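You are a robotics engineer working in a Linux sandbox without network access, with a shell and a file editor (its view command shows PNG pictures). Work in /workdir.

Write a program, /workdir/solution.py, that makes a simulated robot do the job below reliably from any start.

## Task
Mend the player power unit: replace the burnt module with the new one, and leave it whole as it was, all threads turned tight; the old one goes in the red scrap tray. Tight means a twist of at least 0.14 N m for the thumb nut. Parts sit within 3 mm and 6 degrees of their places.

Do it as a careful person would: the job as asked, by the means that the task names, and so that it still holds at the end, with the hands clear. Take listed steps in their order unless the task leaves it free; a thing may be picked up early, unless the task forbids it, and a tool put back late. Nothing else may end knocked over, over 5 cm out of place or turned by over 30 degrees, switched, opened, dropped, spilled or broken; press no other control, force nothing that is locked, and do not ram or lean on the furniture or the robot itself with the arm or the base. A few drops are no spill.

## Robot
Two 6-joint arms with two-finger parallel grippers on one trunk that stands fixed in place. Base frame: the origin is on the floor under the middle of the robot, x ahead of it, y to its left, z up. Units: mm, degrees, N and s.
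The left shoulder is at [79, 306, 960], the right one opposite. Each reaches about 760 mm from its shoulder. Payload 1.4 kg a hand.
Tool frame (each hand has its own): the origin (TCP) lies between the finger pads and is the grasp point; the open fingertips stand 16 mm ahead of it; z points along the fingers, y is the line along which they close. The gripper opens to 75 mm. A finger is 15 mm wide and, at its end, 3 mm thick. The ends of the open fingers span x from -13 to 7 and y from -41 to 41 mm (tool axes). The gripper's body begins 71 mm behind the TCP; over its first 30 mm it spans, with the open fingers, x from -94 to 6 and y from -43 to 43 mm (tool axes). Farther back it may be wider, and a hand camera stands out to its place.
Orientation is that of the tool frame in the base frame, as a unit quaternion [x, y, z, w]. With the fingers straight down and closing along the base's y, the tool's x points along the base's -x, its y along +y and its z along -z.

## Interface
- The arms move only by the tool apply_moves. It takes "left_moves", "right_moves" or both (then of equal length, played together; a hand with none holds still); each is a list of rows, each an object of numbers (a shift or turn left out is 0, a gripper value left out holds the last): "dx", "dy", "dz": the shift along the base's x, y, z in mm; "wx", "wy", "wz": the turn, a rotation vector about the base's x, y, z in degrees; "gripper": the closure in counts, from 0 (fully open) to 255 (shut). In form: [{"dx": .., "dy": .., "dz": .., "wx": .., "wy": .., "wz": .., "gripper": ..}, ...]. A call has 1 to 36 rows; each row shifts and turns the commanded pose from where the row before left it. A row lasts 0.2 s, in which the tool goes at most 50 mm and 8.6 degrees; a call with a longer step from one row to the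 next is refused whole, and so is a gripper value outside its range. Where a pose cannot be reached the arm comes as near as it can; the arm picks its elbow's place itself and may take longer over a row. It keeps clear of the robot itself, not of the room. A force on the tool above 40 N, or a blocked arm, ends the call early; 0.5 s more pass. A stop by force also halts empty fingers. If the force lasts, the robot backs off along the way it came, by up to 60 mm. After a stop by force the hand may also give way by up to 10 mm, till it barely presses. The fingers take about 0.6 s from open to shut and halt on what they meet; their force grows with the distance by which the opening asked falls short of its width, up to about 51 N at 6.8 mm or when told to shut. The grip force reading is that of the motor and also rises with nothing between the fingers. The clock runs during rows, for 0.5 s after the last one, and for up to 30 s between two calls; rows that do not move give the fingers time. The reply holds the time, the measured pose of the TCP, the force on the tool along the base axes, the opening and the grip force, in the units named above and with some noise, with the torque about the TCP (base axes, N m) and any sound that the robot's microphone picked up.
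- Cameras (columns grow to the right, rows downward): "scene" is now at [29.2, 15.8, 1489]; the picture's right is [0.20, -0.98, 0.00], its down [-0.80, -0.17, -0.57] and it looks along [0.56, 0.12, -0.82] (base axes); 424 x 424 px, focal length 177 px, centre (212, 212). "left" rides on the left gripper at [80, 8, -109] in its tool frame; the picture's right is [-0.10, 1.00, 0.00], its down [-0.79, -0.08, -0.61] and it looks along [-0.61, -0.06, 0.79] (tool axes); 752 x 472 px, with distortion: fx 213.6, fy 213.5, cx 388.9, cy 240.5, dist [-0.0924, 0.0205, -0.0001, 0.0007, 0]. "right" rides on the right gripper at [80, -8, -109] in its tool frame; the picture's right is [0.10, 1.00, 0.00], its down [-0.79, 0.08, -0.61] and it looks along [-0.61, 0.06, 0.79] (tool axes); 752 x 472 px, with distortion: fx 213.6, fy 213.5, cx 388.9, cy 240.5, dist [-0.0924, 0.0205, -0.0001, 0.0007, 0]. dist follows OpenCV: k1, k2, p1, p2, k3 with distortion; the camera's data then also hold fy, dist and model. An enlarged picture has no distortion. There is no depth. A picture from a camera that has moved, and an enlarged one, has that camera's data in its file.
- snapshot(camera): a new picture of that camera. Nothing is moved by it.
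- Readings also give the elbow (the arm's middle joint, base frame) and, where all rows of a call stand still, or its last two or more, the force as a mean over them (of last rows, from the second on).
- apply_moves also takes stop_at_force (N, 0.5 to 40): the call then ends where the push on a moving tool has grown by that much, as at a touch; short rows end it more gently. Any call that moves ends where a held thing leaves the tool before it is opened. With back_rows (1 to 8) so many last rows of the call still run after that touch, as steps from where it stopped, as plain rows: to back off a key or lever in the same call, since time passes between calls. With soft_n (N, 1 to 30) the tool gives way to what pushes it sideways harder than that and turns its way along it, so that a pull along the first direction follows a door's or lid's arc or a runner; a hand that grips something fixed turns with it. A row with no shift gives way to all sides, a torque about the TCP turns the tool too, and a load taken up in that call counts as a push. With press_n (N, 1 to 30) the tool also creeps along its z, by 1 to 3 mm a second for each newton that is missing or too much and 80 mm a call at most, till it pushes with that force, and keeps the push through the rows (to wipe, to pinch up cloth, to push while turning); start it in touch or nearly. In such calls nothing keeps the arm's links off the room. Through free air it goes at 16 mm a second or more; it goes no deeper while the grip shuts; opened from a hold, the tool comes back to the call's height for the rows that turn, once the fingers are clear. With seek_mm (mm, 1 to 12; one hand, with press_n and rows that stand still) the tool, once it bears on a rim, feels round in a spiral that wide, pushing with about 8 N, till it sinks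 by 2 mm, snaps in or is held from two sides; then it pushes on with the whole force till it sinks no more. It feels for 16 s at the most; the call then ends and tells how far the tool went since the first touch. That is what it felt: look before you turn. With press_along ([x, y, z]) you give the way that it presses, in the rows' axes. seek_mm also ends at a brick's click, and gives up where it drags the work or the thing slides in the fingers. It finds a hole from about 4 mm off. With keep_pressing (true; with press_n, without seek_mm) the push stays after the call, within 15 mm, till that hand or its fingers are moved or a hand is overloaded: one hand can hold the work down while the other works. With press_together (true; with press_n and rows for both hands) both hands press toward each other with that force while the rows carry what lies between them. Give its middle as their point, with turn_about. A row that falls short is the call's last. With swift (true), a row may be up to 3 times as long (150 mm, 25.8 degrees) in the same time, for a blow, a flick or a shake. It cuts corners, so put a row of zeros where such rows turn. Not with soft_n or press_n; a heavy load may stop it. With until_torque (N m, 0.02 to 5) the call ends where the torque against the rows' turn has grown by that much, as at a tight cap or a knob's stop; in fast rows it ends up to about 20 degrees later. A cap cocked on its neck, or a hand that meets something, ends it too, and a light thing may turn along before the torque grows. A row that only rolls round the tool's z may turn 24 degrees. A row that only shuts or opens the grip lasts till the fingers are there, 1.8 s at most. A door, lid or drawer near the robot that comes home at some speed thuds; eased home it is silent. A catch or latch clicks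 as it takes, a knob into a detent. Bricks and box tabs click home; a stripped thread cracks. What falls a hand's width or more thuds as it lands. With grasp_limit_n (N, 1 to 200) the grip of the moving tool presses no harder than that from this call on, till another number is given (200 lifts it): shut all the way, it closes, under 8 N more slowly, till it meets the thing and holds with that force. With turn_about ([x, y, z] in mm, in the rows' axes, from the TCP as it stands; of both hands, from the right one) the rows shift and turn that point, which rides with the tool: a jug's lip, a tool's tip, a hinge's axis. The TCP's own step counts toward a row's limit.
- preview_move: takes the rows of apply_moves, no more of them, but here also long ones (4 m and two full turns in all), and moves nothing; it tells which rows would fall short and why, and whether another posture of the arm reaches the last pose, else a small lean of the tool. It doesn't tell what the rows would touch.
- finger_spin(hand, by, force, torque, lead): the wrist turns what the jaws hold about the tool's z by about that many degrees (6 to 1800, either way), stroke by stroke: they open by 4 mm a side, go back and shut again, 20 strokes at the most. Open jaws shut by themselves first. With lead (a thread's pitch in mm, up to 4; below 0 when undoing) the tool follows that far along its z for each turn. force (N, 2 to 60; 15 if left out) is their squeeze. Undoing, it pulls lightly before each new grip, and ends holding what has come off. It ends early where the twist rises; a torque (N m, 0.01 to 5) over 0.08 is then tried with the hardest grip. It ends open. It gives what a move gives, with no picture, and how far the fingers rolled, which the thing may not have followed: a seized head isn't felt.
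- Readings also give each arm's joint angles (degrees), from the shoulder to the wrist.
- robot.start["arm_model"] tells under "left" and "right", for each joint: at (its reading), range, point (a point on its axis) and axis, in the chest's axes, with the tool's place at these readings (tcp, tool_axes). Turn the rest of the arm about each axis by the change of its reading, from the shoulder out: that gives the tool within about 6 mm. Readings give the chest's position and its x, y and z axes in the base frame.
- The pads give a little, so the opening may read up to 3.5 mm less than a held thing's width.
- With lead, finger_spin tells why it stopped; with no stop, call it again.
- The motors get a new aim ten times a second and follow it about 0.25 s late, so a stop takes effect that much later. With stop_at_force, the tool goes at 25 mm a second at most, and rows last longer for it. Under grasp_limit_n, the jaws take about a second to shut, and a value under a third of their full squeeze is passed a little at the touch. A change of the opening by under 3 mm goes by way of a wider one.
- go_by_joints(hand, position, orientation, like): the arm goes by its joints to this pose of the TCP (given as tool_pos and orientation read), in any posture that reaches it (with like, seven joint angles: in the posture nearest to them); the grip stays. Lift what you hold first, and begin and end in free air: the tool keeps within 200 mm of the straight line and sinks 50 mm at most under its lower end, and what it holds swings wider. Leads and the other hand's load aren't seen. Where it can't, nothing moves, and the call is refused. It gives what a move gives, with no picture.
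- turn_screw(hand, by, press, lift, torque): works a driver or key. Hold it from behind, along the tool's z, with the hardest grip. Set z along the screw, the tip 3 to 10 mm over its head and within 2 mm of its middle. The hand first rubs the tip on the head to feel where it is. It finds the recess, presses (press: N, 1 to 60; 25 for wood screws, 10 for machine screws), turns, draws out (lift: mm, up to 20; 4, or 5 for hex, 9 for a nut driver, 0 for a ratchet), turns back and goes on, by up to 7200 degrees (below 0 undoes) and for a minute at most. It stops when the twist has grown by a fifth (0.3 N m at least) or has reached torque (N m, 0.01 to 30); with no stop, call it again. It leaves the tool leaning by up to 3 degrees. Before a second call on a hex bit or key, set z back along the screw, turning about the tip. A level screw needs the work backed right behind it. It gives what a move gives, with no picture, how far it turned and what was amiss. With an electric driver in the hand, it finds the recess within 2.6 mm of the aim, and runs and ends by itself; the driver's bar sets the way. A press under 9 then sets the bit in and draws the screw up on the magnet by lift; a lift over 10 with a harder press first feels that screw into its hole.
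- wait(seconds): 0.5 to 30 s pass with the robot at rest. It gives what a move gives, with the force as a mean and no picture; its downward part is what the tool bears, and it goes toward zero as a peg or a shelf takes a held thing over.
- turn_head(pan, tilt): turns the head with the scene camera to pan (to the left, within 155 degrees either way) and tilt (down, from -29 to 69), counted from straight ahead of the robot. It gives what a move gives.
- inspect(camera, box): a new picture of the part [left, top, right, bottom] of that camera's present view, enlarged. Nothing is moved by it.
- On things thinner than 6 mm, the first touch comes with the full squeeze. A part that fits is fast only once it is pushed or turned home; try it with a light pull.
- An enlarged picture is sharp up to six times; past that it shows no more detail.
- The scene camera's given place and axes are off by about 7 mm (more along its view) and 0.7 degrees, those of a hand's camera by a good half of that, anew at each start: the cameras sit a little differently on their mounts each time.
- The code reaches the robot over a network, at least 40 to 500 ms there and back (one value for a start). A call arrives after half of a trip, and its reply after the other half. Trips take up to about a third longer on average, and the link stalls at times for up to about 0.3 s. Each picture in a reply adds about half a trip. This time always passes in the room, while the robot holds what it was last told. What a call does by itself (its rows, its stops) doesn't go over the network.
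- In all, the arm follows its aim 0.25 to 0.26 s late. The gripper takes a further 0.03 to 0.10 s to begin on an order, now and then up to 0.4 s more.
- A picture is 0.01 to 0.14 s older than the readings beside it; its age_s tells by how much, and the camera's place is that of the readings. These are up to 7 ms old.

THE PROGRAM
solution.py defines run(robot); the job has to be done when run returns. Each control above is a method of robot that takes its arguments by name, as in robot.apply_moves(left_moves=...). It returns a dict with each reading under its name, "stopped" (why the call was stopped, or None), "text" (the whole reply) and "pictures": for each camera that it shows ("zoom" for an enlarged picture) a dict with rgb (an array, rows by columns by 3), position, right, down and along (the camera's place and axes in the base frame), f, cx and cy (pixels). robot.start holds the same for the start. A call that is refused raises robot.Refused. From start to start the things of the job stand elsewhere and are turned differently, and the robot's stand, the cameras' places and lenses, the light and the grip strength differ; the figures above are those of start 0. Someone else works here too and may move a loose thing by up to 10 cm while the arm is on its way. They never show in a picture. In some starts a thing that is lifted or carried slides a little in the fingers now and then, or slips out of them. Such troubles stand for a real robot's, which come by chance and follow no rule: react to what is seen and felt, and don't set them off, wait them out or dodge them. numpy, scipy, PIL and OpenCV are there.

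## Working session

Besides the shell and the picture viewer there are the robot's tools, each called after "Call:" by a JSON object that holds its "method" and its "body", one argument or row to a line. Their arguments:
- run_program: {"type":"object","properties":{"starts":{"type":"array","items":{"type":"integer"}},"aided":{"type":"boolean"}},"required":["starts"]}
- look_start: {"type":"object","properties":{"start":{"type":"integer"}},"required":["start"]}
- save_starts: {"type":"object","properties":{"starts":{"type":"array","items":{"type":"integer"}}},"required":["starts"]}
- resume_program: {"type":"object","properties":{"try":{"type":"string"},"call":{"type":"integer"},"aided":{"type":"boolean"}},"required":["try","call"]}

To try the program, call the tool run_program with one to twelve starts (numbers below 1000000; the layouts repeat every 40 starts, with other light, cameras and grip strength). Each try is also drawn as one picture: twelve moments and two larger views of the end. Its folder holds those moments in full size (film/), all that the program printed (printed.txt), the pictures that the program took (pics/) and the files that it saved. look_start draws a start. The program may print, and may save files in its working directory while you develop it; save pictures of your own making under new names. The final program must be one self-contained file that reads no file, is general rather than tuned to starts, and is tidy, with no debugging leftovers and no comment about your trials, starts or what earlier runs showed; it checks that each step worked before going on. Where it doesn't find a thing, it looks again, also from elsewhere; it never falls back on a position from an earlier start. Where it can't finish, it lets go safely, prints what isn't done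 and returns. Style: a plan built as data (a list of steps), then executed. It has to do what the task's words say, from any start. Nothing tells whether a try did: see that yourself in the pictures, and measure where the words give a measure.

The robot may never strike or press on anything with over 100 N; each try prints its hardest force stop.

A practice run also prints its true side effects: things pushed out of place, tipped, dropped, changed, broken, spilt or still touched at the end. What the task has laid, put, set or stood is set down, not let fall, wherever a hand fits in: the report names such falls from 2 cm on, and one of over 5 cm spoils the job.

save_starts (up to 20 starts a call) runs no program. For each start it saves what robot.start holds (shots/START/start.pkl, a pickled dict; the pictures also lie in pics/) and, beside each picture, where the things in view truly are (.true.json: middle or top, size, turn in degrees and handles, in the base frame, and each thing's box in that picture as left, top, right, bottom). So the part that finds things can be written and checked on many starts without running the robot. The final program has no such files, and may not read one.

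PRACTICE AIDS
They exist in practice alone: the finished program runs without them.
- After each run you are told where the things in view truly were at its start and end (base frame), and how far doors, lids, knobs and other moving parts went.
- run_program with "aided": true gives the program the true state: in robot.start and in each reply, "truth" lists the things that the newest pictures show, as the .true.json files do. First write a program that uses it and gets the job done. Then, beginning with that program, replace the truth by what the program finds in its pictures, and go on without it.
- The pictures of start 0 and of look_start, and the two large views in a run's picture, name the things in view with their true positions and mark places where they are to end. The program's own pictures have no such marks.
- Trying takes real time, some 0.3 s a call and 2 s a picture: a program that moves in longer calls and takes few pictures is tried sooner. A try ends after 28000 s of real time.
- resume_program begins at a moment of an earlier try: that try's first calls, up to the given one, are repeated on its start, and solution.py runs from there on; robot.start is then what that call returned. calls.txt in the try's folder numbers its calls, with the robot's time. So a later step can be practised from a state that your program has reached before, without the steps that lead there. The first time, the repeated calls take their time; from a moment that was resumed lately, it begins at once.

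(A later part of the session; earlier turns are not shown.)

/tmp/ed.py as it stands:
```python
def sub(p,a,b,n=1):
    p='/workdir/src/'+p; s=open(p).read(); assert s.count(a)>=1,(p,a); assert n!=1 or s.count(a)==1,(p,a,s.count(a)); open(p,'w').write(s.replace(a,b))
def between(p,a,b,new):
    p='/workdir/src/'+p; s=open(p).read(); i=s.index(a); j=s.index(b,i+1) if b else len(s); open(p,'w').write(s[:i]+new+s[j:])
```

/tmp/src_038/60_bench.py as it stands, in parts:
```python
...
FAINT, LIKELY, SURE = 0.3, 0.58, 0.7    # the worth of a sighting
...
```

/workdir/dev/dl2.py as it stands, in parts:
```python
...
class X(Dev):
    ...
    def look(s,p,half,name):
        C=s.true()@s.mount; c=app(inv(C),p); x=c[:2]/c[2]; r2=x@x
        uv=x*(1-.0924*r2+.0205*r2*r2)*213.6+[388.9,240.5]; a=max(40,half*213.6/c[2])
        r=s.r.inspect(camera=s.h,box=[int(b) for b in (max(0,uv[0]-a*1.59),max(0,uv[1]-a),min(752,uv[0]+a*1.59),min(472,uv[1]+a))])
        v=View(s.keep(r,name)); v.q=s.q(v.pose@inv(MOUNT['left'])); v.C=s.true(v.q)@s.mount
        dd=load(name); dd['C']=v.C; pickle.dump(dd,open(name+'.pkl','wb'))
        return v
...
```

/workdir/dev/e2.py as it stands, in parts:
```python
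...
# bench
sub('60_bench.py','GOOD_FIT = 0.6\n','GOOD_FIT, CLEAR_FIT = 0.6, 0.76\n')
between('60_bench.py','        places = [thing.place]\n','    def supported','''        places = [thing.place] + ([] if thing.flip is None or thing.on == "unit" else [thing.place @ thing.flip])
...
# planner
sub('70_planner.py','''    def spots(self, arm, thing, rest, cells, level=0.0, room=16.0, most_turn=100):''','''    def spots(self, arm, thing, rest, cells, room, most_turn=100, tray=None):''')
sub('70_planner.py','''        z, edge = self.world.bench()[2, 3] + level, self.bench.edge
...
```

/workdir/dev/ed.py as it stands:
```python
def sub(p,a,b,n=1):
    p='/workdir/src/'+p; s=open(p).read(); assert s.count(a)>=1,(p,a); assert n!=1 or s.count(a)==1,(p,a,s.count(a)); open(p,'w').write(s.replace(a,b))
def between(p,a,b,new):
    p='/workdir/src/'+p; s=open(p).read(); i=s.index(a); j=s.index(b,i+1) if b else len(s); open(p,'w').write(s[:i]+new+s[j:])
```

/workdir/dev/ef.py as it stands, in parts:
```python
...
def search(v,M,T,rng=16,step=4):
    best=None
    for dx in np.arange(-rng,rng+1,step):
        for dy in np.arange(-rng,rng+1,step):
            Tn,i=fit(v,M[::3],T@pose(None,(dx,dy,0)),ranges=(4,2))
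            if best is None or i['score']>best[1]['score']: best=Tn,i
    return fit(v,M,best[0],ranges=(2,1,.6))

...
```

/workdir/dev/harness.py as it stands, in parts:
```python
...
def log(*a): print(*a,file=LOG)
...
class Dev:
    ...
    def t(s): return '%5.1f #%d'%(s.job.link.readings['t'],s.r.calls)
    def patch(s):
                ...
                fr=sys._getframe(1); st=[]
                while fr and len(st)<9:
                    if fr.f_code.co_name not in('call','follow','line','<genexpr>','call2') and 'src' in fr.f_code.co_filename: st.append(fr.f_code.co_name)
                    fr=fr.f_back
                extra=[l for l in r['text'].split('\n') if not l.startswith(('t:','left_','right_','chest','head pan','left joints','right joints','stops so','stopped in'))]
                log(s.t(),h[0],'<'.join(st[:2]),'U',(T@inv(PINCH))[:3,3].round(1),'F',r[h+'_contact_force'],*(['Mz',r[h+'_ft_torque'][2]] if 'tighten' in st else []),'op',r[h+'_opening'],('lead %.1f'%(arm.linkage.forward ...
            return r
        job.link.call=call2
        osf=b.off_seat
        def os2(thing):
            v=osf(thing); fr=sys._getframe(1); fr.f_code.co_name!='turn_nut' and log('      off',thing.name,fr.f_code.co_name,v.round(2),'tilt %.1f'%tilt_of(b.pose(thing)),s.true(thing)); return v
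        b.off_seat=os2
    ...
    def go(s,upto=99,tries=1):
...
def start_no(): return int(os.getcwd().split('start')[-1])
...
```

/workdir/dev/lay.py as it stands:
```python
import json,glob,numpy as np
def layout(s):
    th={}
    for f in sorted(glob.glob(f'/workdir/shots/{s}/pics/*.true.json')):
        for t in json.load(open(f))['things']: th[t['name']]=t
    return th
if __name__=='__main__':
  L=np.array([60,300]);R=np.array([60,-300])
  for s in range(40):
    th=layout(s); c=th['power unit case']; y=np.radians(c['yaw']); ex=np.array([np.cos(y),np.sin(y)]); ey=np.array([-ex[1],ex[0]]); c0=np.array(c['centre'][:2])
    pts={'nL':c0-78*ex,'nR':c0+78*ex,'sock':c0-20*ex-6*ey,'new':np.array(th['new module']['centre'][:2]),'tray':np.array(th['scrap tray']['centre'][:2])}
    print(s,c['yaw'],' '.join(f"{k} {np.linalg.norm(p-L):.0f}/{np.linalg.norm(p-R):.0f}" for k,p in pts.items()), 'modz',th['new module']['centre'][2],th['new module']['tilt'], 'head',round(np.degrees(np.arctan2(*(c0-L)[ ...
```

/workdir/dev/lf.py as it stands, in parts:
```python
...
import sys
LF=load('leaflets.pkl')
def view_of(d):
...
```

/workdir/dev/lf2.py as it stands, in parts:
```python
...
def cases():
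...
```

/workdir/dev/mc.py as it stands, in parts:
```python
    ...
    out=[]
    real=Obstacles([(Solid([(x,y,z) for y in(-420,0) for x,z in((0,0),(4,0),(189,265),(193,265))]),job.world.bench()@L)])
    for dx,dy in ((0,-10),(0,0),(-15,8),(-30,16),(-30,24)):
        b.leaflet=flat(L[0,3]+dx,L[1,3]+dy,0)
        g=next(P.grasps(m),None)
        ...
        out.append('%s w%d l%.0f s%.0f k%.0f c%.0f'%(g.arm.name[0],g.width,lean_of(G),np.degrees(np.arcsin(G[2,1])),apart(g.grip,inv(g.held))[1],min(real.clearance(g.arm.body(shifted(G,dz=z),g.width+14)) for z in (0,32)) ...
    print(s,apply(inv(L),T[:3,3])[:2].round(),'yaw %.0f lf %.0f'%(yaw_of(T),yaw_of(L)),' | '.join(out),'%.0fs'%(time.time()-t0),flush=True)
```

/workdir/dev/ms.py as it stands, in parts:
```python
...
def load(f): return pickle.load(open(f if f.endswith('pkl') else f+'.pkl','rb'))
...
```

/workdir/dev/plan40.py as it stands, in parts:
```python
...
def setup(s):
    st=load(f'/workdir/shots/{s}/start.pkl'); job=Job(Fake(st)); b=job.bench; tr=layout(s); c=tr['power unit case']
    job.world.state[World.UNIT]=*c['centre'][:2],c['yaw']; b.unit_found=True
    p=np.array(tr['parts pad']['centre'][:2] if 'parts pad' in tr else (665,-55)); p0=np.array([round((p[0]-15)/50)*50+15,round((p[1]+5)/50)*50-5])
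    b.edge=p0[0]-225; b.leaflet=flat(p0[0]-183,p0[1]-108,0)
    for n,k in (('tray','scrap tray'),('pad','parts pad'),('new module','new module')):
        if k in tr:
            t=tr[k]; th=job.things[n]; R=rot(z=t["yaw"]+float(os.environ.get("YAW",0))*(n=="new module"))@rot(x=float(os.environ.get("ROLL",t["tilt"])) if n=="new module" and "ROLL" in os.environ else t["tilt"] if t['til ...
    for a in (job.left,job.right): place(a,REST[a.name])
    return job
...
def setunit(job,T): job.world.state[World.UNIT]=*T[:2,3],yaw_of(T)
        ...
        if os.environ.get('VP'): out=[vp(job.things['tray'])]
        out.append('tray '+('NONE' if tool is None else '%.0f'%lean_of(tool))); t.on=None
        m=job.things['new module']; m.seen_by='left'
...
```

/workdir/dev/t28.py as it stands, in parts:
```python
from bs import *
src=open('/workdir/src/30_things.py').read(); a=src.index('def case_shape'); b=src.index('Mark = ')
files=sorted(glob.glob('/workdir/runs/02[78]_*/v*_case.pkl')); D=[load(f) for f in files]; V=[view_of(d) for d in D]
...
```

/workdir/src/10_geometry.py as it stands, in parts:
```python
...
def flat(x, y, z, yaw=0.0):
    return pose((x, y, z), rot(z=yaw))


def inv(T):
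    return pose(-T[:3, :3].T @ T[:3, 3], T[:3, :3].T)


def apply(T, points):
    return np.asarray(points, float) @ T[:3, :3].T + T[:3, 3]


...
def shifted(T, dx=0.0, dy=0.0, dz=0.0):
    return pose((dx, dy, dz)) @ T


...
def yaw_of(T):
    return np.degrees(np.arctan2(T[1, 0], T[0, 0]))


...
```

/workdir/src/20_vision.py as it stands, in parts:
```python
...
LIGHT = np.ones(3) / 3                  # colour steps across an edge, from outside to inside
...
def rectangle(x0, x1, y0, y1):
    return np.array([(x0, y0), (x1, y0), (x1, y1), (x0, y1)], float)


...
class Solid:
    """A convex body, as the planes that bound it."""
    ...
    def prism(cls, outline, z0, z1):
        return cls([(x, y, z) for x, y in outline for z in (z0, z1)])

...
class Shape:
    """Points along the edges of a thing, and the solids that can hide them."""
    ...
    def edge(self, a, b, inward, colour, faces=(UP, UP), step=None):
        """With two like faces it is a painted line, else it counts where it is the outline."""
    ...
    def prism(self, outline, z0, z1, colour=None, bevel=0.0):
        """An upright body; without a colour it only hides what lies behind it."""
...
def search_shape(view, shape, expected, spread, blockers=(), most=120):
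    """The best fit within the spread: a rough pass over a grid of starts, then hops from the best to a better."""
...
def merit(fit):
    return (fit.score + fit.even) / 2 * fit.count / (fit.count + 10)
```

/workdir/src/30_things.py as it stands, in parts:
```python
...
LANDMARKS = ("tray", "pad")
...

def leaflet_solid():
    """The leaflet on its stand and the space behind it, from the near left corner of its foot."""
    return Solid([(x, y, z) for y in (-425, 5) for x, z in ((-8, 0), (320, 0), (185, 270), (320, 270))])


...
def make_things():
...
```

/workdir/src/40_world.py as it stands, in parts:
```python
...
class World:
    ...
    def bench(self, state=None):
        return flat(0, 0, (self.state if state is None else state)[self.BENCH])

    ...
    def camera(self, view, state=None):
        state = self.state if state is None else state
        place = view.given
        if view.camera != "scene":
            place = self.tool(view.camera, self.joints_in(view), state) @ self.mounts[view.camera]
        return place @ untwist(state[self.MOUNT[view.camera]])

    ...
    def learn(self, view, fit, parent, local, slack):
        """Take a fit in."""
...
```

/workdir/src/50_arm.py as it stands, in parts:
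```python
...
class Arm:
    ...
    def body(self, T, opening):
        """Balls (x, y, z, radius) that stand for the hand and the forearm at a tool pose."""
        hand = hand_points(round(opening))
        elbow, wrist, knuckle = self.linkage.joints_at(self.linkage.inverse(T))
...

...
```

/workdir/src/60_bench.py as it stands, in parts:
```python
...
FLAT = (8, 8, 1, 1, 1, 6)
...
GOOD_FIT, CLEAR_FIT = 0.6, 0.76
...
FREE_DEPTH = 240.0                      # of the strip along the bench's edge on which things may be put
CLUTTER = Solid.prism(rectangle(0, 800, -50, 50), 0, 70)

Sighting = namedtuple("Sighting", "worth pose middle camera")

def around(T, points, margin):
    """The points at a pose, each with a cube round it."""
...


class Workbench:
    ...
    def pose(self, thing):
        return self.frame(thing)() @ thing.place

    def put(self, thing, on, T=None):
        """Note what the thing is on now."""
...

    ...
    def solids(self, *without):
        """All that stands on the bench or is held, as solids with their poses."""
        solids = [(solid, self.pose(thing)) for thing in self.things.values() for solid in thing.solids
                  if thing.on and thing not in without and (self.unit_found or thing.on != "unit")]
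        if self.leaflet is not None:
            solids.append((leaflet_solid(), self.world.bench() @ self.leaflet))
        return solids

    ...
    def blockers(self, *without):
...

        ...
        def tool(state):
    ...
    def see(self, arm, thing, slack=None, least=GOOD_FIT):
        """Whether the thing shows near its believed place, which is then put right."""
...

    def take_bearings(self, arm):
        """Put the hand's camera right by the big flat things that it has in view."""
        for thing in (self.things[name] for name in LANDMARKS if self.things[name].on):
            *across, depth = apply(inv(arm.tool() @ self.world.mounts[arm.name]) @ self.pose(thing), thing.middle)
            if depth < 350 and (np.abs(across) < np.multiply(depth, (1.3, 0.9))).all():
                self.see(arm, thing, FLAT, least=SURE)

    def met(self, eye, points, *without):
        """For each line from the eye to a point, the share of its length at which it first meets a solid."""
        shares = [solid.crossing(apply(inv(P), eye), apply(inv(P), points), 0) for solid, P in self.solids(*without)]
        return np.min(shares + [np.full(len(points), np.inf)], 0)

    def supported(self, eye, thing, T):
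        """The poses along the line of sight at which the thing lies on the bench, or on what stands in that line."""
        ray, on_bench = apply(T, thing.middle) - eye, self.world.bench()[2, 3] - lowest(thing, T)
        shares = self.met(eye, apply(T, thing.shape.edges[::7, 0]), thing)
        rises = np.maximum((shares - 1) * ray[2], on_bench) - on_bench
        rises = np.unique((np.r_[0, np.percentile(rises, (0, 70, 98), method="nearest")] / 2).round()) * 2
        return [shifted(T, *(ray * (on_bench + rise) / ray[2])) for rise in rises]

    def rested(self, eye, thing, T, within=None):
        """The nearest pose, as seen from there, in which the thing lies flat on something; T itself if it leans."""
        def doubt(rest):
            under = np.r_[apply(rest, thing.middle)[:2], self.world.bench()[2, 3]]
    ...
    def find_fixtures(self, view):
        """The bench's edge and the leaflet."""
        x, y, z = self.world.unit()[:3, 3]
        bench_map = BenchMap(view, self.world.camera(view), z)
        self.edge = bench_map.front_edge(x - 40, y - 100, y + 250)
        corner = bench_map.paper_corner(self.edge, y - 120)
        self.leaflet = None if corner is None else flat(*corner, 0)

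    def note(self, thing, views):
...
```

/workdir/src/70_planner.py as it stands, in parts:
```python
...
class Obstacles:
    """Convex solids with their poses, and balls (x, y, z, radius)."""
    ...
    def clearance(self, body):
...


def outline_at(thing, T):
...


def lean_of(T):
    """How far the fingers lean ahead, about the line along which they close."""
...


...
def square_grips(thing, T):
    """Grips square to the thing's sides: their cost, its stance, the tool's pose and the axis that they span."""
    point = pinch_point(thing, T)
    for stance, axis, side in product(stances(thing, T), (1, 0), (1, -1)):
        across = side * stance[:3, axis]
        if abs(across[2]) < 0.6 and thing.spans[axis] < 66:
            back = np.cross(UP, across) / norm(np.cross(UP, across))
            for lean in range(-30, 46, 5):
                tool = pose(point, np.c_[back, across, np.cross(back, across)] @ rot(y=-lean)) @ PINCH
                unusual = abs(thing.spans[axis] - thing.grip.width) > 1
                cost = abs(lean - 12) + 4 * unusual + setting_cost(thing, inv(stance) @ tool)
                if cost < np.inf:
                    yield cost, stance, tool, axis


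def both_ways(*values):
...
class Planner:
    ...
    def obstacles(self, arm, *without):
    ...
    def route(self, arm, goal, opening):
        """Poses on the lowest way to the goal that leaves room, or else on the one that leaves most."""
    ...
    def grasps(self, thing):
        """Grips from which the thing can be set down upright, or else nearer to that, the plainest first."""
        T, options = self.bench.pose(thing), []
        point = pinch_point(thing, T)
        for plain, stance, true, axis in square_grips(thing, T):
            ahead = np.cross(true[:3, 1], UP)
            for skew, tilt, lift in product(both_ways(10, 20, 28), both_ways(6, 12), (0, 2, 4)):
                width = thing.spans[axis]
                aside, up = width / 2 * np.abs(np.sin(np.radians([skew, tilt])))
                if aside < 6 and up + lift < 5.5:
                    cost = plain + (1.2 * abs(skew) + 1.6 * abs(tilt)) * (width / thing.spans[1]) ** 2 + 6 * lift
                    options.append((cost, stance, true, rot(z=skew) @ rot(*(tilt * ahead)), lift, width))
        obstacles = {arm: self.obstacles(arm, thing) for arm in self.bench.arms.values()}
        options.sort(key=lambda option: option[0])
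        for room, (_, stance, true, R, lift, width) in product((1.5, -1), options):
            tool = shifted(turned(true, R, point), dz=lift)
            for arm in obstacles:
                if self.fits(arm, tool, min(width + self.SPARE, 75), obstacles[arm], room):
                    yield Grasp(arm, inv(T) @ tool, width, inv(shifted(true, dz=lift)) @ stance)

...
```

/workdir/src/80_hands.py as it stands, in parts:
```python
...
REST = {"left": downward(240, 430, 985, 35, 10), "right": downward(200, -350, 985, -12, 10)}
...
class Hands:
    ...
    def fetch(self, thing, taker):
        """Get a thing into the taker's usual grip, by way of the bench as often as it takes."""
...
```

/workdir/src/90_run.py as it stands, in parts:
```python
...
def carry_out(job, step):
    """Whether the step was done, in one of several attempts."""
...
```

```bash
cd /workdir/dev && python3 - <<'E'
from ed import *
sub('30_things.py','''def leaflet_solid():
    """The leaflet on its stand and the space behind it, from the near left corner of its foot."""
    return Solid([(x, y, z) for y in (-425, 5) for x, z in ((-8, 0), (320, 0), (185, 270), (320, 270))])
''','''def leaflet_shape():
    """The left end of the folded card, its flat foot and its leaning face, from the left end of the fold."""
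    shape = Shape(3, grain=7, tolerance=1)
    shape.solids = [Solid([(x, y, z) for y in (-420, 0) for x, z in ((0, 0), (1, 0), (140, 265), (141, 265))])]
    shape.edge((0, -80, 0), (0, 0, 0), (1, 0, 0), LIGHT).edge((0, 0, 0), (70, 0, 132), (0, -1, 0), LIGHT, step=8)
    shape.edge((0, 0, 0), (193, 0, 0), (0, -1, 0), LIGHT)
    return shape.edge((193, 0, 1), (193, -30, 1), (-1, 0, 0), LIGHT, step=1.5)
''')
sub('60_bench.py','''CLUTTER = Solid.prism(rectangle(0, 800, -50, 50), 0, 70)
''','''CLUTTER = Solid.prism(rectangle(0, 800, -50, 50), 0, 70)
LEAFLET_ROOM = Solid([(x, y, z) for y in (-425, 3) for x, z in ((-8, 0), (320, 0), (134, 270), (320, 270))])
''')
sub('60_bench.py','''        if self.leaflet is not None:
            solids.append((leaflet_solid(), self.world.bench() @ self.leaflet))''','''        if self.leaflet is not None and LEAFLET_ROOM not in without:
            solids.append((LEAFLET_ROOM, self.world.bench() @ self.leaflet))''')
between('60_bench.py','    def take_bearings','    def met(','''    def take_bearings(self, arm):
        """Put the hand's camera right by the big flat things that it has in view."""
        def in_view(points):
            *across, depth = apply(inv(arm.tool() @ self.world.mounts[arm.name]), points.mean(0))
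            return depth < 350 and (np.abs(across) < np.multiply(depth, (1.3, 0.9))).all()
        for thing in (self.things[name] for name in LANDMARKS):
            if thing.on and in_view(apply(self.pose(thing), thing.corners)):
                self.see(arm, thing, FLAT, least=SURE)
        if self.leaflet is not None:
            foot = around(self.world.bench() @ self.leaflet, [(0, -20, 0), (193, 0, 0)], 30)
            if in_view(foot):
                self.place_leaflet(arm.look(foot))

    def place_leaflet(self, view):
        """Put the leaflet's place right, if it shows clearly: the hands may have to work close beside it."""
        world, slack = self.world, (12, 7, 1, 0.5, 0.5, 2.5)
        fit = world.search(view, leaflet_shape(), world.bench, self.leaflet, slack, self.blockers(LEAFLET_ROOM))
        if merit(fit) > GOOD_FIT:
            world.learn(view, fit, world.bench, self.leaflet, slack)
            T = world.camera(view) @ fit.pose
            self.leaflet = flat(*T[:2, 3], 0, yaw_of(T))

''')
sub('60_bench.py','''        self.leaflet = None if corner is None else flat(*corner, 0)
''','''        if corner is not None:
            self.leaflet = flat(*corner, 0)
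            self.place_leaflet(view)
''')
E
cat > lf4.py <<'E'
"""fit of the leaflet in saved hand views, from wrong expectations: where the module then lies beside it"""
from lf2 import *
rng=np.random.default_rng(0); sh=leaflet_shape(); mod=make_things()['new module']
for f,d,v,L in cases():
    s=int(f.split('start')[1].split('/')[0]); out=[]
    m=next((t for t in d['truth'] or [] if t['name']=='new module'),None)
    for k in range(3):
        t0=time.time(); E=shifted(L,dz=d['U'][2,3]-750)@flat(*rng.normal(0,(12,8)),0,rng.normal(0,2))
        fit=search_shape(v,sh,inv(d['C'])@E,np.diag([13,8,2.5,.8,.8,2.6])**2); T=d['C']@fit.pose
        e=apply(inv(L)@T,(130,0,0))-(130,0,0)
        out.append('%.2f n%d %s y%.1f %.1fs'%(merit(fit),fit.count,e.round(1),yaw_of(inv(L)@T),time.time()-t0))
    print(s,v.camera[0],' | '.join(out),flush=True)
E
python3 lf4.py
```

```text
15 r 0.12 n6 [ 22.6 -10.8  -0.9] y0.5 0.1s | 0.17 n8 [ 21.4 -13.3  -0.6] y0.6 0.1s | 0.20 n10 [34.3 -7.6 -0.9] y-2.2 0.1s
25 r 0.84 n54 [-13.4   1.4  -7.1] y1.1 0.1s | 0.84 n54 [-14.5   1.5  -6.3] y1.1 0.1s | 0.84 n54 [-12.9   1.4  -7.4] y1.1 0.1s
11 r 0.88 n88 [ 2.9  6.  -1.5] y1.0 0.2s | 0.88 n88 [ 3.6  6.  -2.2] y1.0 0.2s | 0.88 n88 [ 3.3  6.  -1.9] y1.0 0.2s
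25 r 0.84 n53 [-13.9   0.8  -7.8] y0.7 0.1s | 0.84 n53 [-14.    0.8  -7.7] y0.7 0.1s | 0.84 n53 [-12.9   0.8  -8.5] y0.7 0.1s
55 r 0.00 n0 [-35.7  20.    0.6] y3.8 0.0s | 0.05 n11 [ 41.1 -19.   -1.2] y1.4 0.0s | 0.00 n0 [-10.9  26.2   0.6] y2.8 0.0s
53 r 0.85 n128 [-0.6 -1.   6.8] y-0.7 0.2s | 0.85 n128 [-0.6 -1.   6.6] y-0.7 0.2s | 0.86 n128 [-0.6 -1.   6.8] y-0.7 0.3s
45 r 0.91 n112 [-3.6  1.   3.2] y1.2 0.2s | 0.89 n114 [ 2.2  0.7 -2.4] y1.2 0.2s | 0.89 n114 [ 2.1  0.7 -2.4] y1.2 0.2s
49 r 0.85 n75 [-5.5  4.2 -2.9] y0.8 0.2s | 0.85 n75 [-3.9  4.1 -4.1] y0.8 0.2s | 0.85 n74 [-6.8  4.3 -1.9] y0.9 0.2s
53 r 0.88 n128 [2.1 0.2 7.4] y-0.1 0.2s | 0.89 n128 [2.  0.3 7.6] y-0.1 0.2s | 0.89 n128 [2.  0.3 7.6] y-0.1 0.2s
60 r 0.91 n119 [-4.1  2.2 -6.6] y0.8 0.2s | 0.91 n119 [-4.1  2.2 -6.6] y0.8 0.2s | 0.91 n119 [-4.2  2.3 -6.5] y0.8 0.2s
69 r 0.84 n52 [-3.4  1.4 -0.9] y0.3 0.1s | 0.86 n59 [-4.5  1.4 -0.1] y0.4 0.1s | 0.85 n55 [ 2.  -6.  -1.2] y-2.6 0.2s
78 r 0.85 n115 [ 1.9 -5.5 -1.3] y0.2 0.2s | 0.84 n115 [ 2.  -5.5 -1.5] y0.3 0.2s | 0.85 n115 [ 1.9 -5.5 -1.4] y0.3 0.2s
40 r 0.80 n41 [ 5.5 -6.3 -3. ] y-0.3 0.2s | 0.80 n41 [ 5.5 -6.4 -2.8] y-0.3 0.2s | 0.80 n41 [ 5.5 -6.3 -2.7] y-0.3 0.2s
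41 r 0.92 n117 [ 14.2 -10.3   5. ] y-0.8 0.2s | 0.92 n117 [ 14.2 -10.3   5. ] y-0.8 0.2s | 0.92 n117 [ 14.2 -10.2   5.2] y-0.8 0.2s
44 r 0.86 n128 [14.8 -1.6 -5.1] y0.5 0.2s | 0.86 n128 [14.9 -1.6 -5.2] y0.5 0.2s | 0.86 n128 [14.8 -1.6 -5.1] y0.5 0.2s
65 r 0.86 n70 [ 5.6  3.8 -4.6] y1.1 0.2s | 0.87 n69 [ 3.7  4.  -2.7] y1.1 0.2s | 0.86 n70 [ 5.4  3.8 -4.4] y1.1 0.2s
86 r 0.88 n122 [ 2.  -2.8  1.2] y-0.1 0.2s | 0.88 n122 [ 2.  -2.8  1.1] y-0.1 0.2s | 0.88 n122 [ 1.9 -2.8  1.2] y-0.1 0.2s
95 r 0.00 n0 [-32.6  12.9  -1.7] y-0.7 0.0s | 0.00 n0 [-22.8  13.5  -1.7] y-0.1 0.0s | 0.00 n0 [-56.1  21.1  -1.6] y1.6 0.0s
63 r 0.93 n128 [10.6 -4.9  6.1] y-0.1 0.2s | 0.93 n128 [10.6 -4.9  6.1] y-0.1 0.2s | 0.93 n128 [10.6 -4.9  6. ] y-0.1 0.2s
2035 r 0.93 n128 [ 8.2 -8.3 -1.9] y-0.9 0.2s | 0.93 n128 [ 8.2 -8.3 -1.9] y-0.9 0.2s | 0.93 n128 [ 8.2 -8.3 -2. ] y-0.9 0.2s
2037 r 0.87 n115 [-2.2 -5.2  1.6] y0.9 0.2s | 0.87 n115 [-2.2 -5.2  1.6] y0.9 0.2s | 0.87 n115 [-2.2 -5.2  1.6] y0.9 0.2s
```

```bash
cd /workdir/dev && python3 - <<'E'
s=open('mc.py').read()
s=s.replace("((0,0),(4,0),(189,265),(193,265))","((0,0),(4,0),(139,265),(143,265))").replace("((0,-10),(0,0),(-15,8),(-30,16),(-30,24))","((0,0),(-6,4),(-10,8),(-15,14))").replace("b.leaflet=flat(L[0,3]+dx,L[1,3]+dy,0)","b.leaflet=shifted(L,dx,dy)")
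open('mc.py','w').write(s)
E
(timeout 500 python3 mc.py $(seq 0 14) > /tmp/mc1.txt 2>&1 &  timeout 500 python3 mc.py $(seq 15 39) > /tmp/mc2.txt 2>&1; wait); cat /tmp/mc1.txt /tmp/mc2.txt
```

```text
0 [66. 71.] yaw 54 lf 0 r w20 l10 s0 k0 c15 | r w20 l10 s0 k0 c15 | r w20 l5 s0 k0 c14 | r w20 l5 s-6 k6 c23 0s
1 [194.  41.] yaw -117 lf -2 l w32 l35 s-12 k12 c39 | l w32 l40 s-12 k12 c40 | r w32 l-25 s12 k16 c48 | NONE 11s
4 [180.  47.] yaw 180 lf 0 r w20 l15 s-6 k6 c10 | r w20 l20 s-12 k12 c25 | r w20 l20 s-12 k12 c25 | r w20 l40 s-12 k16 c31 1s
5 [197.  60.] yaw 46 lf -3 l w32 l40 s0 k0 c46 | l w32 l40 s0 k0 c46 | l w32 l35 s-6 k6 c52 | l w32 l40 s-6 k6 c53 1s
6 [166.  35.] yaw -145 lf 0 r w32 l45 s-6 k6 c25 | r w32 l45 s-12 k12 c34 | r w32 l45 s-12 k12 c34 | NONE 8s
9 [182.  45.] yaw -110 lf 0 r w20 l35 s6 k21 c27 | r w20 l35 s6 k21 c27 | r w20 l40 s6 k21 c28 | r w20 l40 s6 k21 c28 2s
11 [143.  61.] yaw -71 lf 3 r w20 l30 s0 k0 c16 | r w20 l30 s0 k10 c11 | r w20 l35 s-6 k6 c21 | r w20 l35 s0 k10 c22 1s
13 [126.  59.] yaw 78 lf 0 r w32 l35 s0 k0 c14 | r w32 l25 s-6 k6 c21 | r w32 l30 s-6 k6 c22 | r w32 l30 s-12 k12 c27 1s
15 [97. 56.] yaw -28 lf -1 r w20 l10 s-0 k28 c6 | r w20 l15 s-6 k21 c16 | r w20 l10 s-6 k29 c15 | l w20 l15 s-12 k23 c24 1s
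20 [46. 45.] yaw 113 lf 0 r w20 l35 s0 k0 c12 | r w20 l35 s0 k0 c12 | l w20 l40 s0 k0 c21 | r w20 l40 s-6 k6 c21 1s
23 [144.  45.] yaw 75 lf 0 l w20 l40 s6 k29 c9 | l w20 l40 s6 k29 c9 | l w20 l45 s6 k21 c27 | l w20 l45 s6 k21 c27 3s
25 [212.  66.] yaw -130 lf 0 r w32 l45 s0 k0 c48 | r w32 l45 s0 k0 c48 | r w32 l45 s0 k0 c48 | r w32 l45 s0 k0 c48 0s
29 [210.  50.] yaw 16 lf -1 r w32 l40 s0 k0 c27 | l w32 l45 s0 k10 c49 | r w32 l45 s-6 k12 c30 | l w32 l45 s12 k16 c40 2s
35 [64. 42.] yaw -68 lf 0 l w20 l35 s0 k0 c9 | l w20 l40 s0 k0 c12 | l w20 l40 s-6 k6 c15 | l w20 l40 s-6 k12 c20 1s
37 [102.  90.] yaw -3 lf -1 r w20 l10 s0 k0 c38 | r w20 l10 s0 k0 c38 | r w20 l10 s0 k0 c38 | r w20 l10 s0 k0 c38 0s
38 [138.  40.] yaw 153 lf -1 r w20 l10 s-12 k23 c14 | l w20 l40 s-12 k12 c22 | l w20 l45 s-12 k23 c26 | l w32 l45 s6 k12 c30 4s
```

```bash
cd /workdir/dev && cat > mc2.py <<'E'
"""random places of the new module near the leaflet: is there a grip?"""
from plan40 import *
LF=load('leaflets.pkl'); rng=np.random.default_rng(int(sys.argv[1])); n=bad=0; t0=time.time()
while n<int(sys.argv[2]):
    s=int(rng.integers(40)); job=setup(s); P=job.planner; b=job.bench; t=LF[s]; L=flat(*t['centre'][:2],0,t['yaw']+90)@flat(-193/2,210,0); m=job.things['new module']
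    setunit(job,flat(b.edge+80,225,750,-95)); b.leaflet=shifted(L,*rng.normal(0,(3,1.5)))
    T=job.world.bench()@L@flat(rng.uniform(30,215),rng.uniform(34,60),0,rng.uniform(-180,180)); b.put(m,'bench',T)
    if Obstacles(b.solids(m,LEAFLET_ROOM)).clearance(outline_at(m,T))<8: continue
    n+=1; g=next(P.grasps(m),None)
    if g is None: bad+=1; print(s,'edge',b.edge,apply(inv(L),T[:3,3])[:2].round(),'yaw %.0f'%yaw_of(T),flush=True)
print(bad,'of',n,'%.0fs'%(time.time()-t0))
E
(timeout 500 python3 mc2.py 1 50 > /tmp/mc1.txt 2>&1 &  timeout 500 python3 mc2.py 2 50 > /tmp/mc2.txt 2>&1; wait); cat /tmp/mc1.txt /tmp/mc2.txt
```

```text
34 edge 440 [185.  41.] yaw -105
36 edge 440 [205.  43.] yaw 91
2 of 50 64s
36 edge 440 [190.  35.] yaw -16
36 edge 440 [135.  48.] yaw -70
2 of 50 62s
```

```bash
cd /workdir/dev && python3 - <<'E'
from ed import *
sub('70_planner.py','both_ways(6, 12), (0, 2, 4))','both_ways(6, 12, 18), (0, 2, 4))')
E
(timeout 500 python3 mc2.py 1 50 > /tmp/mc1.txt 2>&1 &  timeout 500 python3 mc2.py 2 50 > /tmp/mc2.txt 2>&1; wait); cat /tmp/mc1.txt /tmp/mc2.txt; (timeout 500 python3 mc.py $(seq 0 14) > /tmp/mc1.txt 2>&1 &  timeout 500 python3 mc.py $(seq 15 39) > /tmp/mc2.txt 2>&1; wait); cat /tmp/mc1.txt /tmp/mc2.txt
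```

```text
34 edge 440 [185.  41.] yaw -105
36 edge 440 [205.  43.] yaw 91
2 of 50 65s
36 edge 440 [190.  35.] yaw -16
36 edge 440 [135.  48.] yaw -70
2 of 50 64s
0 [66. 71.] yaw 54 lf 0 r w20 l10 s0 k0 c15 | r w20 l10 s0 k0 c15 | r w20 l5 s0 k0 c14 | r w20 l5 s-6 k6 c23 1s
1 [194.  41.] yaw -117 lf -2 l w32 l35 s-12 k12 c39 | l w32 l40 s-12 k12 c40 | r w32 l-25 s12 k16 c48 | NONE 16s
4 [180.  47.] yaw 180 lf 0 r w20 l15 s-6 k6 c10 | r w20 l20 s-12 k12 c25 | r w20 l20 s-12 k12 c25 | r w20 l20 s-18 k18 c33 1s
5 [197.  60.] yaw 46 lf -3 l w32 l40 s0 k0 c46 | l w32 l40 s0 k0 c46 | l w32 l35 s-6 k6 c52 | l w32 l40 s-6 k6 c53 2s
6 [166.  35.] yaw -145 lf 0 r w20 l15 s-18 k33 c12 | r w20 l15 s-18 k33 c12 | r w32 l45 s-12 k12 c34 | NONE 10s
9 [182.  45.] yaw -110 lf 0 r w20 l35 s6 k21 c27 | r w20 l35 s6 k21 c27 | r w20 l40 s6 k21 c28 | r w20 l40 s6 k21 c28 3s
11 [143.  61.] yaw -71 lf 3 r w20 l30 s0 k0 c16 | r w20 l30 s0 k10 c11 | r w20 l35 s-6 k6 c21 | r w20 l35 s0 k10 c22 1s
13 [126.  59.] yaw 78 lf 0 r w32 l35 s0 k0 c14 | r w32 l25 s-6 k6 c21 | r w32 l30 s-6 k6 c22 | r w32 l30 s-12 k12 c27 2s
15 [97. 56.] yaw -28 lf -1 r w20 l10 s-0 k28 c6 | r w20 l15 s-6 k21 c16 | r w20 l10 s-6 k29 c15 | l w20 l15 s-12 k23 c24 1s
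20 [46. 45.] yaw 113 lf 0 r w20 l35 s0 k0 c12 | r w20 l35 s0 k0 c12 | l w20 l40 s0 k0 c21 | r w20 l40 s-6 k6 c21 1s
23 [144.  45.] yaw 75 lf 0 l w20 l40 s6 k29 c9 | l w20 l40 s6 k29 c9 | l w20 l45 s6 k21 c27 | l w20 l45 s6 k21 c27 4s
25 [212.  66.] yaw -130 lf 0 r w32 l45 s0 k0 c48 | r w32 l45 s0 k0 c48 | r w32 l45 s0 k0 c48 | r w32 l45 s0 k0 c48 0s
29 [210.  50.] yaw 16 lf -1 r w32 l40 s0 k0 c27 | l w32 l45 s0 k10 c49 | r w32 l45 s-6 k12 c30 | l w32 l45 s12 k16 c40 2s
35 [64. 42.] yaw -68 lf 0 l w20 l35 s0 k0 c9 | l w20 l40 s0 k0 c12 | l w20 l40 s-6 k6 c15 | l w20 l40 s-6 k12 c20 2s
37 [102.  90.] yaw -3 lf -1 r w20 l10 s0 k0 c38 | r w20 l10 s0 k0 c38 | r w20 l10 s0 k0 c38 | r w20 l10 s0 k0 c38 1s
38 [138.  40.] yaw 153 lf -1 r w20 l10 s-12 k23 c14 | l w20 l40 s-12 k12 c22 | r w20 l10 s-18 k27 c23 | l w32 l45 s6 k12 c30 4s
```

```bash
cd /workdir/dev && python3 - <<'E'
from ed import *
sub('70_planner.py','both_ways(6, 12, 18), (0, 2, 4))','both_ways(6, 12), (0, 2, 4))')
sub('70_planner.py','for lean in range(-30, 46, 5):','for lean in range(-30, 56, 5):')
E
(timeout 500 python3 mc2.py 1 50 > /tmp/mc1.txt 2>&1 &  timeout 500 python3 mc2.py 2 50 > /tmp/mc2.txt 2>&1; wait); cat /tmp/mc1.txt /tmp/mc2.txt; (timeout 500 python3 mc.py 1 5 6 9 > /tmp/mc1.txt 2>&1 &  timeout 500 python3 mc.py 13 23 25 29 38 > /tmp/mc2.txt 2>&1; wait); cat /tmp/mc1.txt /tmp/mc2.txt
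```

```text
34 edge 440 [185.  41.] yaw -105
36 edge 440 [205.  43.] yaw 91
2 of 50 73s
36 edge 440 [135.  48.] yaw -70
1 of 50 70s
1 [194.  41.] yaw -117 lf -2 l w32 l35 s-12 k12 c39 | l w32 l40 s-12 k12 c40 | r w32 l-25 s12 k16 c48 | NONE 14s
5 [197.  60.] yaw 46 lf -3 l w32 l40 s0 k0 c46 | l w32 l40 s0 k0 c46 | l w32 l35 s-6 k6 c52 | l w32 l40 s-6 k6 c53 1s
6 [166.  35.] yaw -145 lf 0 l w32 l50 s0 k0 c26 | l w32 l50 s0 k10 c25 | l w32 l50 s0 k10 c25 | l w32 l50 s6 k21 c18 6s
9 [182.  45.] yaw -110 lf 0 r w20 l35 s6 k21 c27 | r w20 l35 s6 k21 c27 | r w20 l40 s6 k21 c28 | r w20 l40 s6 k21 c28 2s
13 [126.  59.] yaw 78 lf 0 r w32 l35 s0 k0 c14 | r w32 l25 s-6 k6 c21 | r w32 l30 s-6 k6 c22 | r w32 l30 s-12 k12 c27 1s
23 [144.  45.] yaw 75 lf 0 l w20 l40 s6 k29 c9 | l w20 l40 s6 k29 c9 | l w20 l45 s6 k21 c27 | l w20 l45 s6 k21 c27 4s
25 [212.  66.] yaw -130 lf 0 r w32 l45 s0 k0 c48 | r w32 l45 s0 k0 c48 | r w32 l45 s0 k0 c48 | r w32 l45 s0 k0 c48 0s
29 [210.  50.] yaw 16 lf -1 r w32 l40 s0 k0 c27 | l w32 l45 s0 k10 c49 | r w32 l45 s-6 k12 c30 | l w32 l50 s6 k12 c51 2s
38 [138.  40.] yaw 153 lf -1 r w20 l10 s-12 k23 c14 | l w20 l40 s-12 k12 c22 | l w32 l50 s0 k10 c37 | l w32 l50 s0 k10 c37 4s
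```

```bash
cd /workdir/dev && python3 - <<'E'
from ed import *
sub('70_planner.py','for lean in range(-30, 56, 5):','for lean in range(-30, 46, 5):')
s=open('plan40.py').read()
s=s.replace("b.leaflet=flat(p0[0]-183,p0[1]-108,0)","lf=load('/workdir/dev/leaflets.pkl')[s]; b.leaflet=flat(*lf['centre'][:2],0,lf['yaw']+90)@flat(-193/2-3,210+2,0)")
s=s.replace("out.append('tray '+('NONE' if tool is None else '%.0f'%lean_of(tool))); t.on=None","out.append('tray '+('NONE' if tool is None else '%.0f'%lean_of(tool))); tool is None or P.route(L,shifted(tool,dz=30),20); t.on=None; out.append('rest %.0f'%P.obstacles(job.right).clearance(job.right.body(REST['right'],75)))")
open('plan40.py','w').write(s)
E
(timeout 550 python3 plan40.py $(seq 0 19) > /tmp/mc1.txt 2>&1 &  timeout 550 python3 plan40.py $(seq 20 39) > /tmp/mc2.txt 2>&1; wait); cat /tmp/mc1.txt /tmp/mc2.txt | cut -c1-230
```

```text
0 390 tray 25 rest 218 | r pick w20 l10 y35 side0 sk0 z13 put [438  -9] l10 | l pick w20 l15 y-3 side0 sk0 z13 0.8s
1 240 tray 25 rest 126 | l pick w32 l40 y18 side-12 sk12 z13 put [324 381] l40 | l pick w20 l15 y-91 side-0 sk0 z13 4.8s
2 290 tray 35 rest 154 | r pick w20 l10 y25 side0 sk0 z13 put [428  51] l10 | l pick w20 l15 y-103 side-0 sk0 z13 1.0s
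3 390 tray 35 rest 218 | l pick w32 l30 y13 side0 sk0 z13 put [474 429] l30 | l pick w20 l15 y-10 side-0 sk0 z13 1.0s
4 340 tray 25 rest 218 | r pick w20 l20 y-15 side-6 sk6 z13 put [442  63] l20 | l pick w20 l15 y-105 side0 sk0 z13 1.3s
5 240 tray 25 rest 134 | l pick w32 l40 y-2 side0 sk0 z13 put [468 373] l40 | l pick w20 l15 y90 side-0 sk0 z13 2.1s
6 340 tray 25 rest 198 | r pick w32 l45 y-92 side6 sk21 z13 put [442  46] l45 | l pick w20 l15 y-14 side0 sk0 z13 2.9s
7 390 tray 35 rest 218 | l pick w20 l25 y17 side0 sk0 z13 put [420 375] l25 | l pick w20 l15 y-100 side0 sk0 z13 1.4s
8 340 tray 25 rest 198 | l pick w32 l25 y21 side0 sk0 z13 put [406 358] l25 | l pick w20 l15 y-30 side-0 sk0 z13 1.3s
9 340 tray 45 rest 198 | r pick w20 l35 y-94 side6 sk21 z13 put [442  53] l35 | l pick w20 l15 y76 side0 sk0 z13 1.6s
10 290 tray 25 rest 174 | r pick w20 l10 y-53 side0 sk0 z13 put [410  57] l10 | l pick w20 l15 y81 side0 sk0 z13 1.6s
11 290 tray 25 rest 171 | r pick w20 l30 y-87 side-6 sk6 z13 put [446  56] l30 | l pick w20 l15 y75 side-0 sk0 z13 1.1s
12 340 tray 45 rest 198 | r pick w20 l10 y32 side0 sk0 z13 put [424  48] l10 | l pick w20 l15 y-102 side-0 sk0 z13 0.8s
13 390 tray 25 rest 218 | r pick w32 l40 y-33 side0 sk0 z13 put [456  59] l40 | l pick w20 l15 y104 side0 sk0 z13 0.9s
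14 240 tray 25 rest 138 | l pick w20 l15 y13 side0 sk0 z13 0.4s
15 290 tray 25 rest 218 | r pick w20 l15 y-38 side-6 sk21 z19 put [374 172] l39 | l pick w20 l15 y79 side-0 sk0 z13 1.4s
16 390 tray 45 rest 218 | r pick w20 l25 y26 side-6 sk6 z13 put [456  53] l25 | l pick w20 l15 y74 side-0 sk0 z13 0.8s
17 340 tray 35 rest 198 | r pick w20 l10 y16 side0 sk0 z13 put [424  59] l10 | l pick w20 l15 y78 side0 sk0 z13 0.8s
18 340 tray 25 rest 216 | l pick w20 l10 y39 side0 sk0 z13 put [406 366] l10 | l pick w20 l15 y-100 side0 sk0 z13 1.7s
19 390 tray 25 rest 218 | l pick w20 l10 y-44 side0 sk0 z13 put [420 383] l10 | l pick w20 l15 y-100 side-0 sk0 z13 1.5s
20 340 tray 25 rest 215 | r pick w20 l35 y-80 side0 sk0 z13 put [442  49] l35 | l pick w20 l15 y-105 side-0 sk0 z13 1.2s
21 340 tray 25 rest 218 | l pick w20 l20 y5 side0 sk0 z13 put [406 365] l20 | l pick w20 l15 y-100 side-0 sk0 z13 1.5s
22 340 tray 35 rest 198 | r pick w20 l10 y-45 side0 sk0 z13 put [424  54] l10 | l pick w20 l15 y-102 side0 sk0 z13 1.0s
23 340 tray 25 rest 198 | l pick w20 l40 y-36 side6 sk29 z13 put [406 365] l40 | l pick w20 l15 y100 side0 sk0 z13 2.6s
24 340 tray 25 rest 198 | l pick w20 l15 y-29 side0 sk0 z13 0.3s
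25 290 tray 35 rest 177 | r pick w32 l45 y-48 side0 sk0 z21 put [410  55] l-25 | l pick w20 l15 y91 side0 sk0 z13 1.1s
26 340 tray 25 rest 215 | r pick w32 l20 y-13 side0 sk0 z13 put [442  54] l20 | l pick w20 l15 y106 side0 sk0 z13 1.1s
27 290 tray 25 rest 167 | l pick w20 l15 y95 side0 sk0 z13 0.6s
28 290 tray 25 rest 166 | l pick w20 l15 y-62 side0 sk0 z13 0.5s
29 290 tray 25 rest 162 | l pick w32 l45 y-21 side0 sk10 z21 put [313 358] l45 | l pick w32 l-30 y0 side0 sk0 z19 put [356 360] l40 | l pick w20 l15 y91 side0 sk0 z13 3.2s
30 340 tray 45 rest 198 | r pick w20 l10 y-19 side0 sk0 z13 put [424  57] l10 | l pick w20 l15 y-102 side0 sk0 z13 0.8s
31 240 tray 25 rest 109 | r pick w20 l10 y58 side0 sk0 z13 put [378  60] l10 | l pick w20 l15 y-95 side-0 sk0 z13 2.0s
32 290 tray 25 rest 180 | r pick w20 l10 y25 side-0 sk0 z18 put [410  56] l-16 | l pick w20 l15 y0 side-0 sk0 z13 1.1s
33 390 tray 35 rest 218 | r pick w20 l35 y-34 side0 sk0 z22 put [456  46] l35 | l pick w20 l15 y-87 side0 sk0 z13 1.1s
34 440 tray 35 rest 218 | l pick w20 l45 y-25 side6 sk29 z13 put [506  78] l45 | l pick w20 l15 y-100 side-0 sk0 z13 2.6s
35 290 tray 25 rest 162 | l pick w20 l40 y-16 side0 sk0 z13 put [500 387] l40 | l pick w20 l15 y0 side-0 sk0 z13 1.9s
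36 440 tray 35 rest 218 | l pick w20 l40 y4 side6 sk6 z13 put [506  82] l40 | l pick w20 l15 y-100 side-0 sk0 z13 2.0s
37 390 tray 35 rest 218 | r pick w20 l10 y-20 side0 sk0 z13 put [438  51] l10 | l pick w20 l15 y77 side-0 sk0 z13 0.9s
38 290 tray 25 rest 174 | r pick w20 l15 y-31 side-12 sk23 z13 put [428  52] l15 | l pick w20 l15 y-103 side-0 sk0 z13 2.1s
39 290 tray 25 rest 184 | l pick w20 l15 y-10 side0 sk0 z13 0.4s
```

```bash
cd /workdir && python3 - <<'E'
s=open('dev/harness.py').read()
if 'place_leaflet' not in s:
    s=s.replace("        osf=b.off_seat\n","""        pl=b.place_leaflet
        def pl2(view):
            A=b.leaflet; pl(view); t=load('/workdir/dev/leaflets.pkl')[start_no()%40]; L=flat(*t['centre'][:2],0,t['yaw']+90)@flat(-193/2,210,0)
            log('      leaflet',view.camera,*['%s y%.1f'%((apply(inv(L)@T,(130,0,0))-(130,0,0))[:2].round(1),yaw_of(inv(L)@T)) for T in (A,b.leaflet)])
        b.place_leaflet=pl2
        osf=b.off_seat
""")
    open('dev/harness.py','w').write(s)
E
cat > solution.py <<'F'
import sys; sys.path.insert(0,'/workdir/dev')
from harness import *
def run(robot):
    d=Dev(robot); d.go(upto=2,tries=2); j=d.job; m=j.things['new module']
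    j.get=lambda: j.fetch(m,j.left)
    j.search(m); print('module from leaflet',apply(inv(j.bench.leaflet),j.bench.pose(m)[:3,3]).round(1))
    print(carry_out(j,('get',)),d.t())
F
```

```text
(no output)
```

Call:
{"method": "run_program", "body": {
  "starts": [206,41],
  "aided": true
}}

```text
start 206: the program ran to its end; ended at 138 s after 93 calls; force stops 0; side effects: pu module is still touched; picture: runs/054_start206/film.png
truly, at the start (base frame, mm): power unit case middle [486.0, 116.0, 780.0], turned -107.0 degrees; heat sink middle [486.0, 137.0, 781.0], turned -107.0 degrees; vented cover middle [486.0, 116.0, 793.0], turned -107.0 degrees; new module middle [544.0, -161.0, 757.0], turned -145.0 degrees; thumb nut middle [508.0, 191.0, 809.0], turned -107.0 degrees; thumb nut middle [463.0, 42.0, 809.0], turned -107.0 degrees; red scrap tray top [440.0, -125.0, 754.0], turned -90.0 degrees; scrap tray middle [440.0, -125.0, 760.0], turned -90.0 degrees; parts pad middle [565.0, -105.0, 754.0], turned -90.0 degrees; power unit leaflet middle [474.0, -406.0, 883.0], turned -90.0 degrees; soldering iron middle [718.0, -205.0, 789.0], turned 0.0 degrees
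truly, at the end (base frame, mm): power unit case middle [446.0, 217.0, 780.0], turned -96.0 degrees; heat sink middle [442.0, 238.0, 781.0], turned -96.0 degrees; vented cover middle [446.0, 217.0, 793.0], turned -96.0 degrees; new module middle [467.0, 368.0, 768.0], turned -84.0 degrees; thumb nut middle [454.0, 295.0, 809.0], turned -96.0 degrees; thumb nut middle [438.0, 140.0, 809.0], turned -96.0 degrees; red scrap tray top [440.0, -125.0, 754.0], turned -90.0 degrees; power unit leaflet middle [474.0, -406.0, 883.0], turned -90.0 degrees; desoldering pump middle [770.0, 528.0, 759.0], turned -34.0 degrees; tweezers leg middle [814.0, 360.0, 755.0], turned to -0.0 degrees (shut 0.0, open 4.0); steel tweezers middle [803.0, 358.0, 751.0], turned -173.0 degrees; steel rule middle [811.0, 229.0, 751.0], turned -172.0 degrees; player front panel middle [772.0, 122.0, 789.0], turned -5.0 degrees; red test probe middle [846.0, 304.0, 755.0], turned -155.0 degrees; black test probe middle [852.0, 285.0, 755.0], turned -155.0 degrees; scrap tray middle [440.0, -125.0, 760.0], turned -90.0 degrees
truly, parts that move: tweezers leg turns from 0 (shut) to 4 (open) degrees: -0 at the start, -0 to -0 on the way, -0 at the end
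reached step 2  35.0 #25
module from leaflet [153.8  35.  752.6]
get: the new module does not come up
True 137.4 #93

start 41: the program ran to its end; ended at 116 s after 70 calls; force stops 0; side effects: pu module is still touched; picture: runs/054_start41/film.png
truly, at the start (base frame, mm): power unit case middle [401.0, 130.0, 780.0], turned -71.0 degrees; heat sink middle [389.0, 147.0, 781.0], turned -71.0 degrees; vented cover middle [401.0, 130.0, 793.0], turned -71.0 degrees; new module middle [479.0, -115.0, 757.0], turned -117.0 degrees; thumb nut middle [376.0, 204.0, 809.0], turned -71.0 degrees; thumb nut middle [426.0, 56.0, 809.0], turned -71.0 degrees; red scrap tray top [369.0, -72.0, 754.0], turned -71.0 degrees; scrap tray middle [369.0, -72.0, 760.0], turned -71.0 degrees; parts pad middle [465.0, -55.0, 754.0], turned -90.0 degrees; power unit leaflet middle [373.0, -362.0, 883.0], turned -92.0 degrees; soldering iron middle [618.0, -155.0, 789.0], turned 0.0 degrees; player front panel middle [672.0, 172.0, 789.0], turned -5.0 degrees; large cross screwdriver middle [624.0, 126.0, 795.0], turned -178.0 degrees; solder reel middle [586.0, -228.0, 761.0], turned 0.0 degrees; iron stand middle [629.0, -155.0, 779.0], turned -90.0 degrees; steel rule middle [711.0, 278.0, 751.0], turned -172.0 degrees
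truly, at the end (base frame, mm): power unit case middle [394.0, 230.0, 780.0], turned -95.0 degrees; vented cover middle [394.0, 230.0, 793.0], turned -95.0 degrees; new module middle [420.0, 387.0, 772.0], turned 16.0 degrees; thumb nut middle [400.0, 308.0, 809.0], turned -95.0 degrees; thumb nut middle [387.0, 153.0, 809.0], turned -95.0 degrees; red scrap tray top [369.0, -72.0, 754.0], turned -71.0 degrees; power unit leaflet middle [373.0, -362.0, 883.0], turned -92.0 degrees; tweezers leg middle [714.0, 409.0, 755.0], turned to -0.0 degrees (shut 0.0, open 4.0); steel tweezers middle [703.0, 408.0, 751.0], turned -173.0 degrees; desoldering pump middle [670.0, 578.0, 759.0], turned -34.0 degrees; steel rule middle [711.0, 278.0, 751.0], turned -172.0 degrees; player front panel middle [672.0, 172.0, 789.0], turned -5.0 degrees; red test probe middle [746.0, 354.0, 755.0], turned -155.0 degrees; black lead plug middle [734.0, 258.0, 791.0], turned -113.0 degrees; red lead plug middle [727.0, 242.0, 791.0], turned -113.0 degrees; black test probe middle [752.0, 335.0, 755.0], turned -155.0 degrees
truly, parts that move: meter dial turns from 0 (shut) to 180 (open) degrees: 90 at the start, 90 to 90 on the way, 90 at the end; tweezers leg turns from 0 (shut) to 4 (open) degrees: -0 at the start, -0 to -0 on the way, -0 at the end
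reached step 2  37.4 #25
module from leaflet [194.2  39.4 752.4]
True 115.5 #70
```

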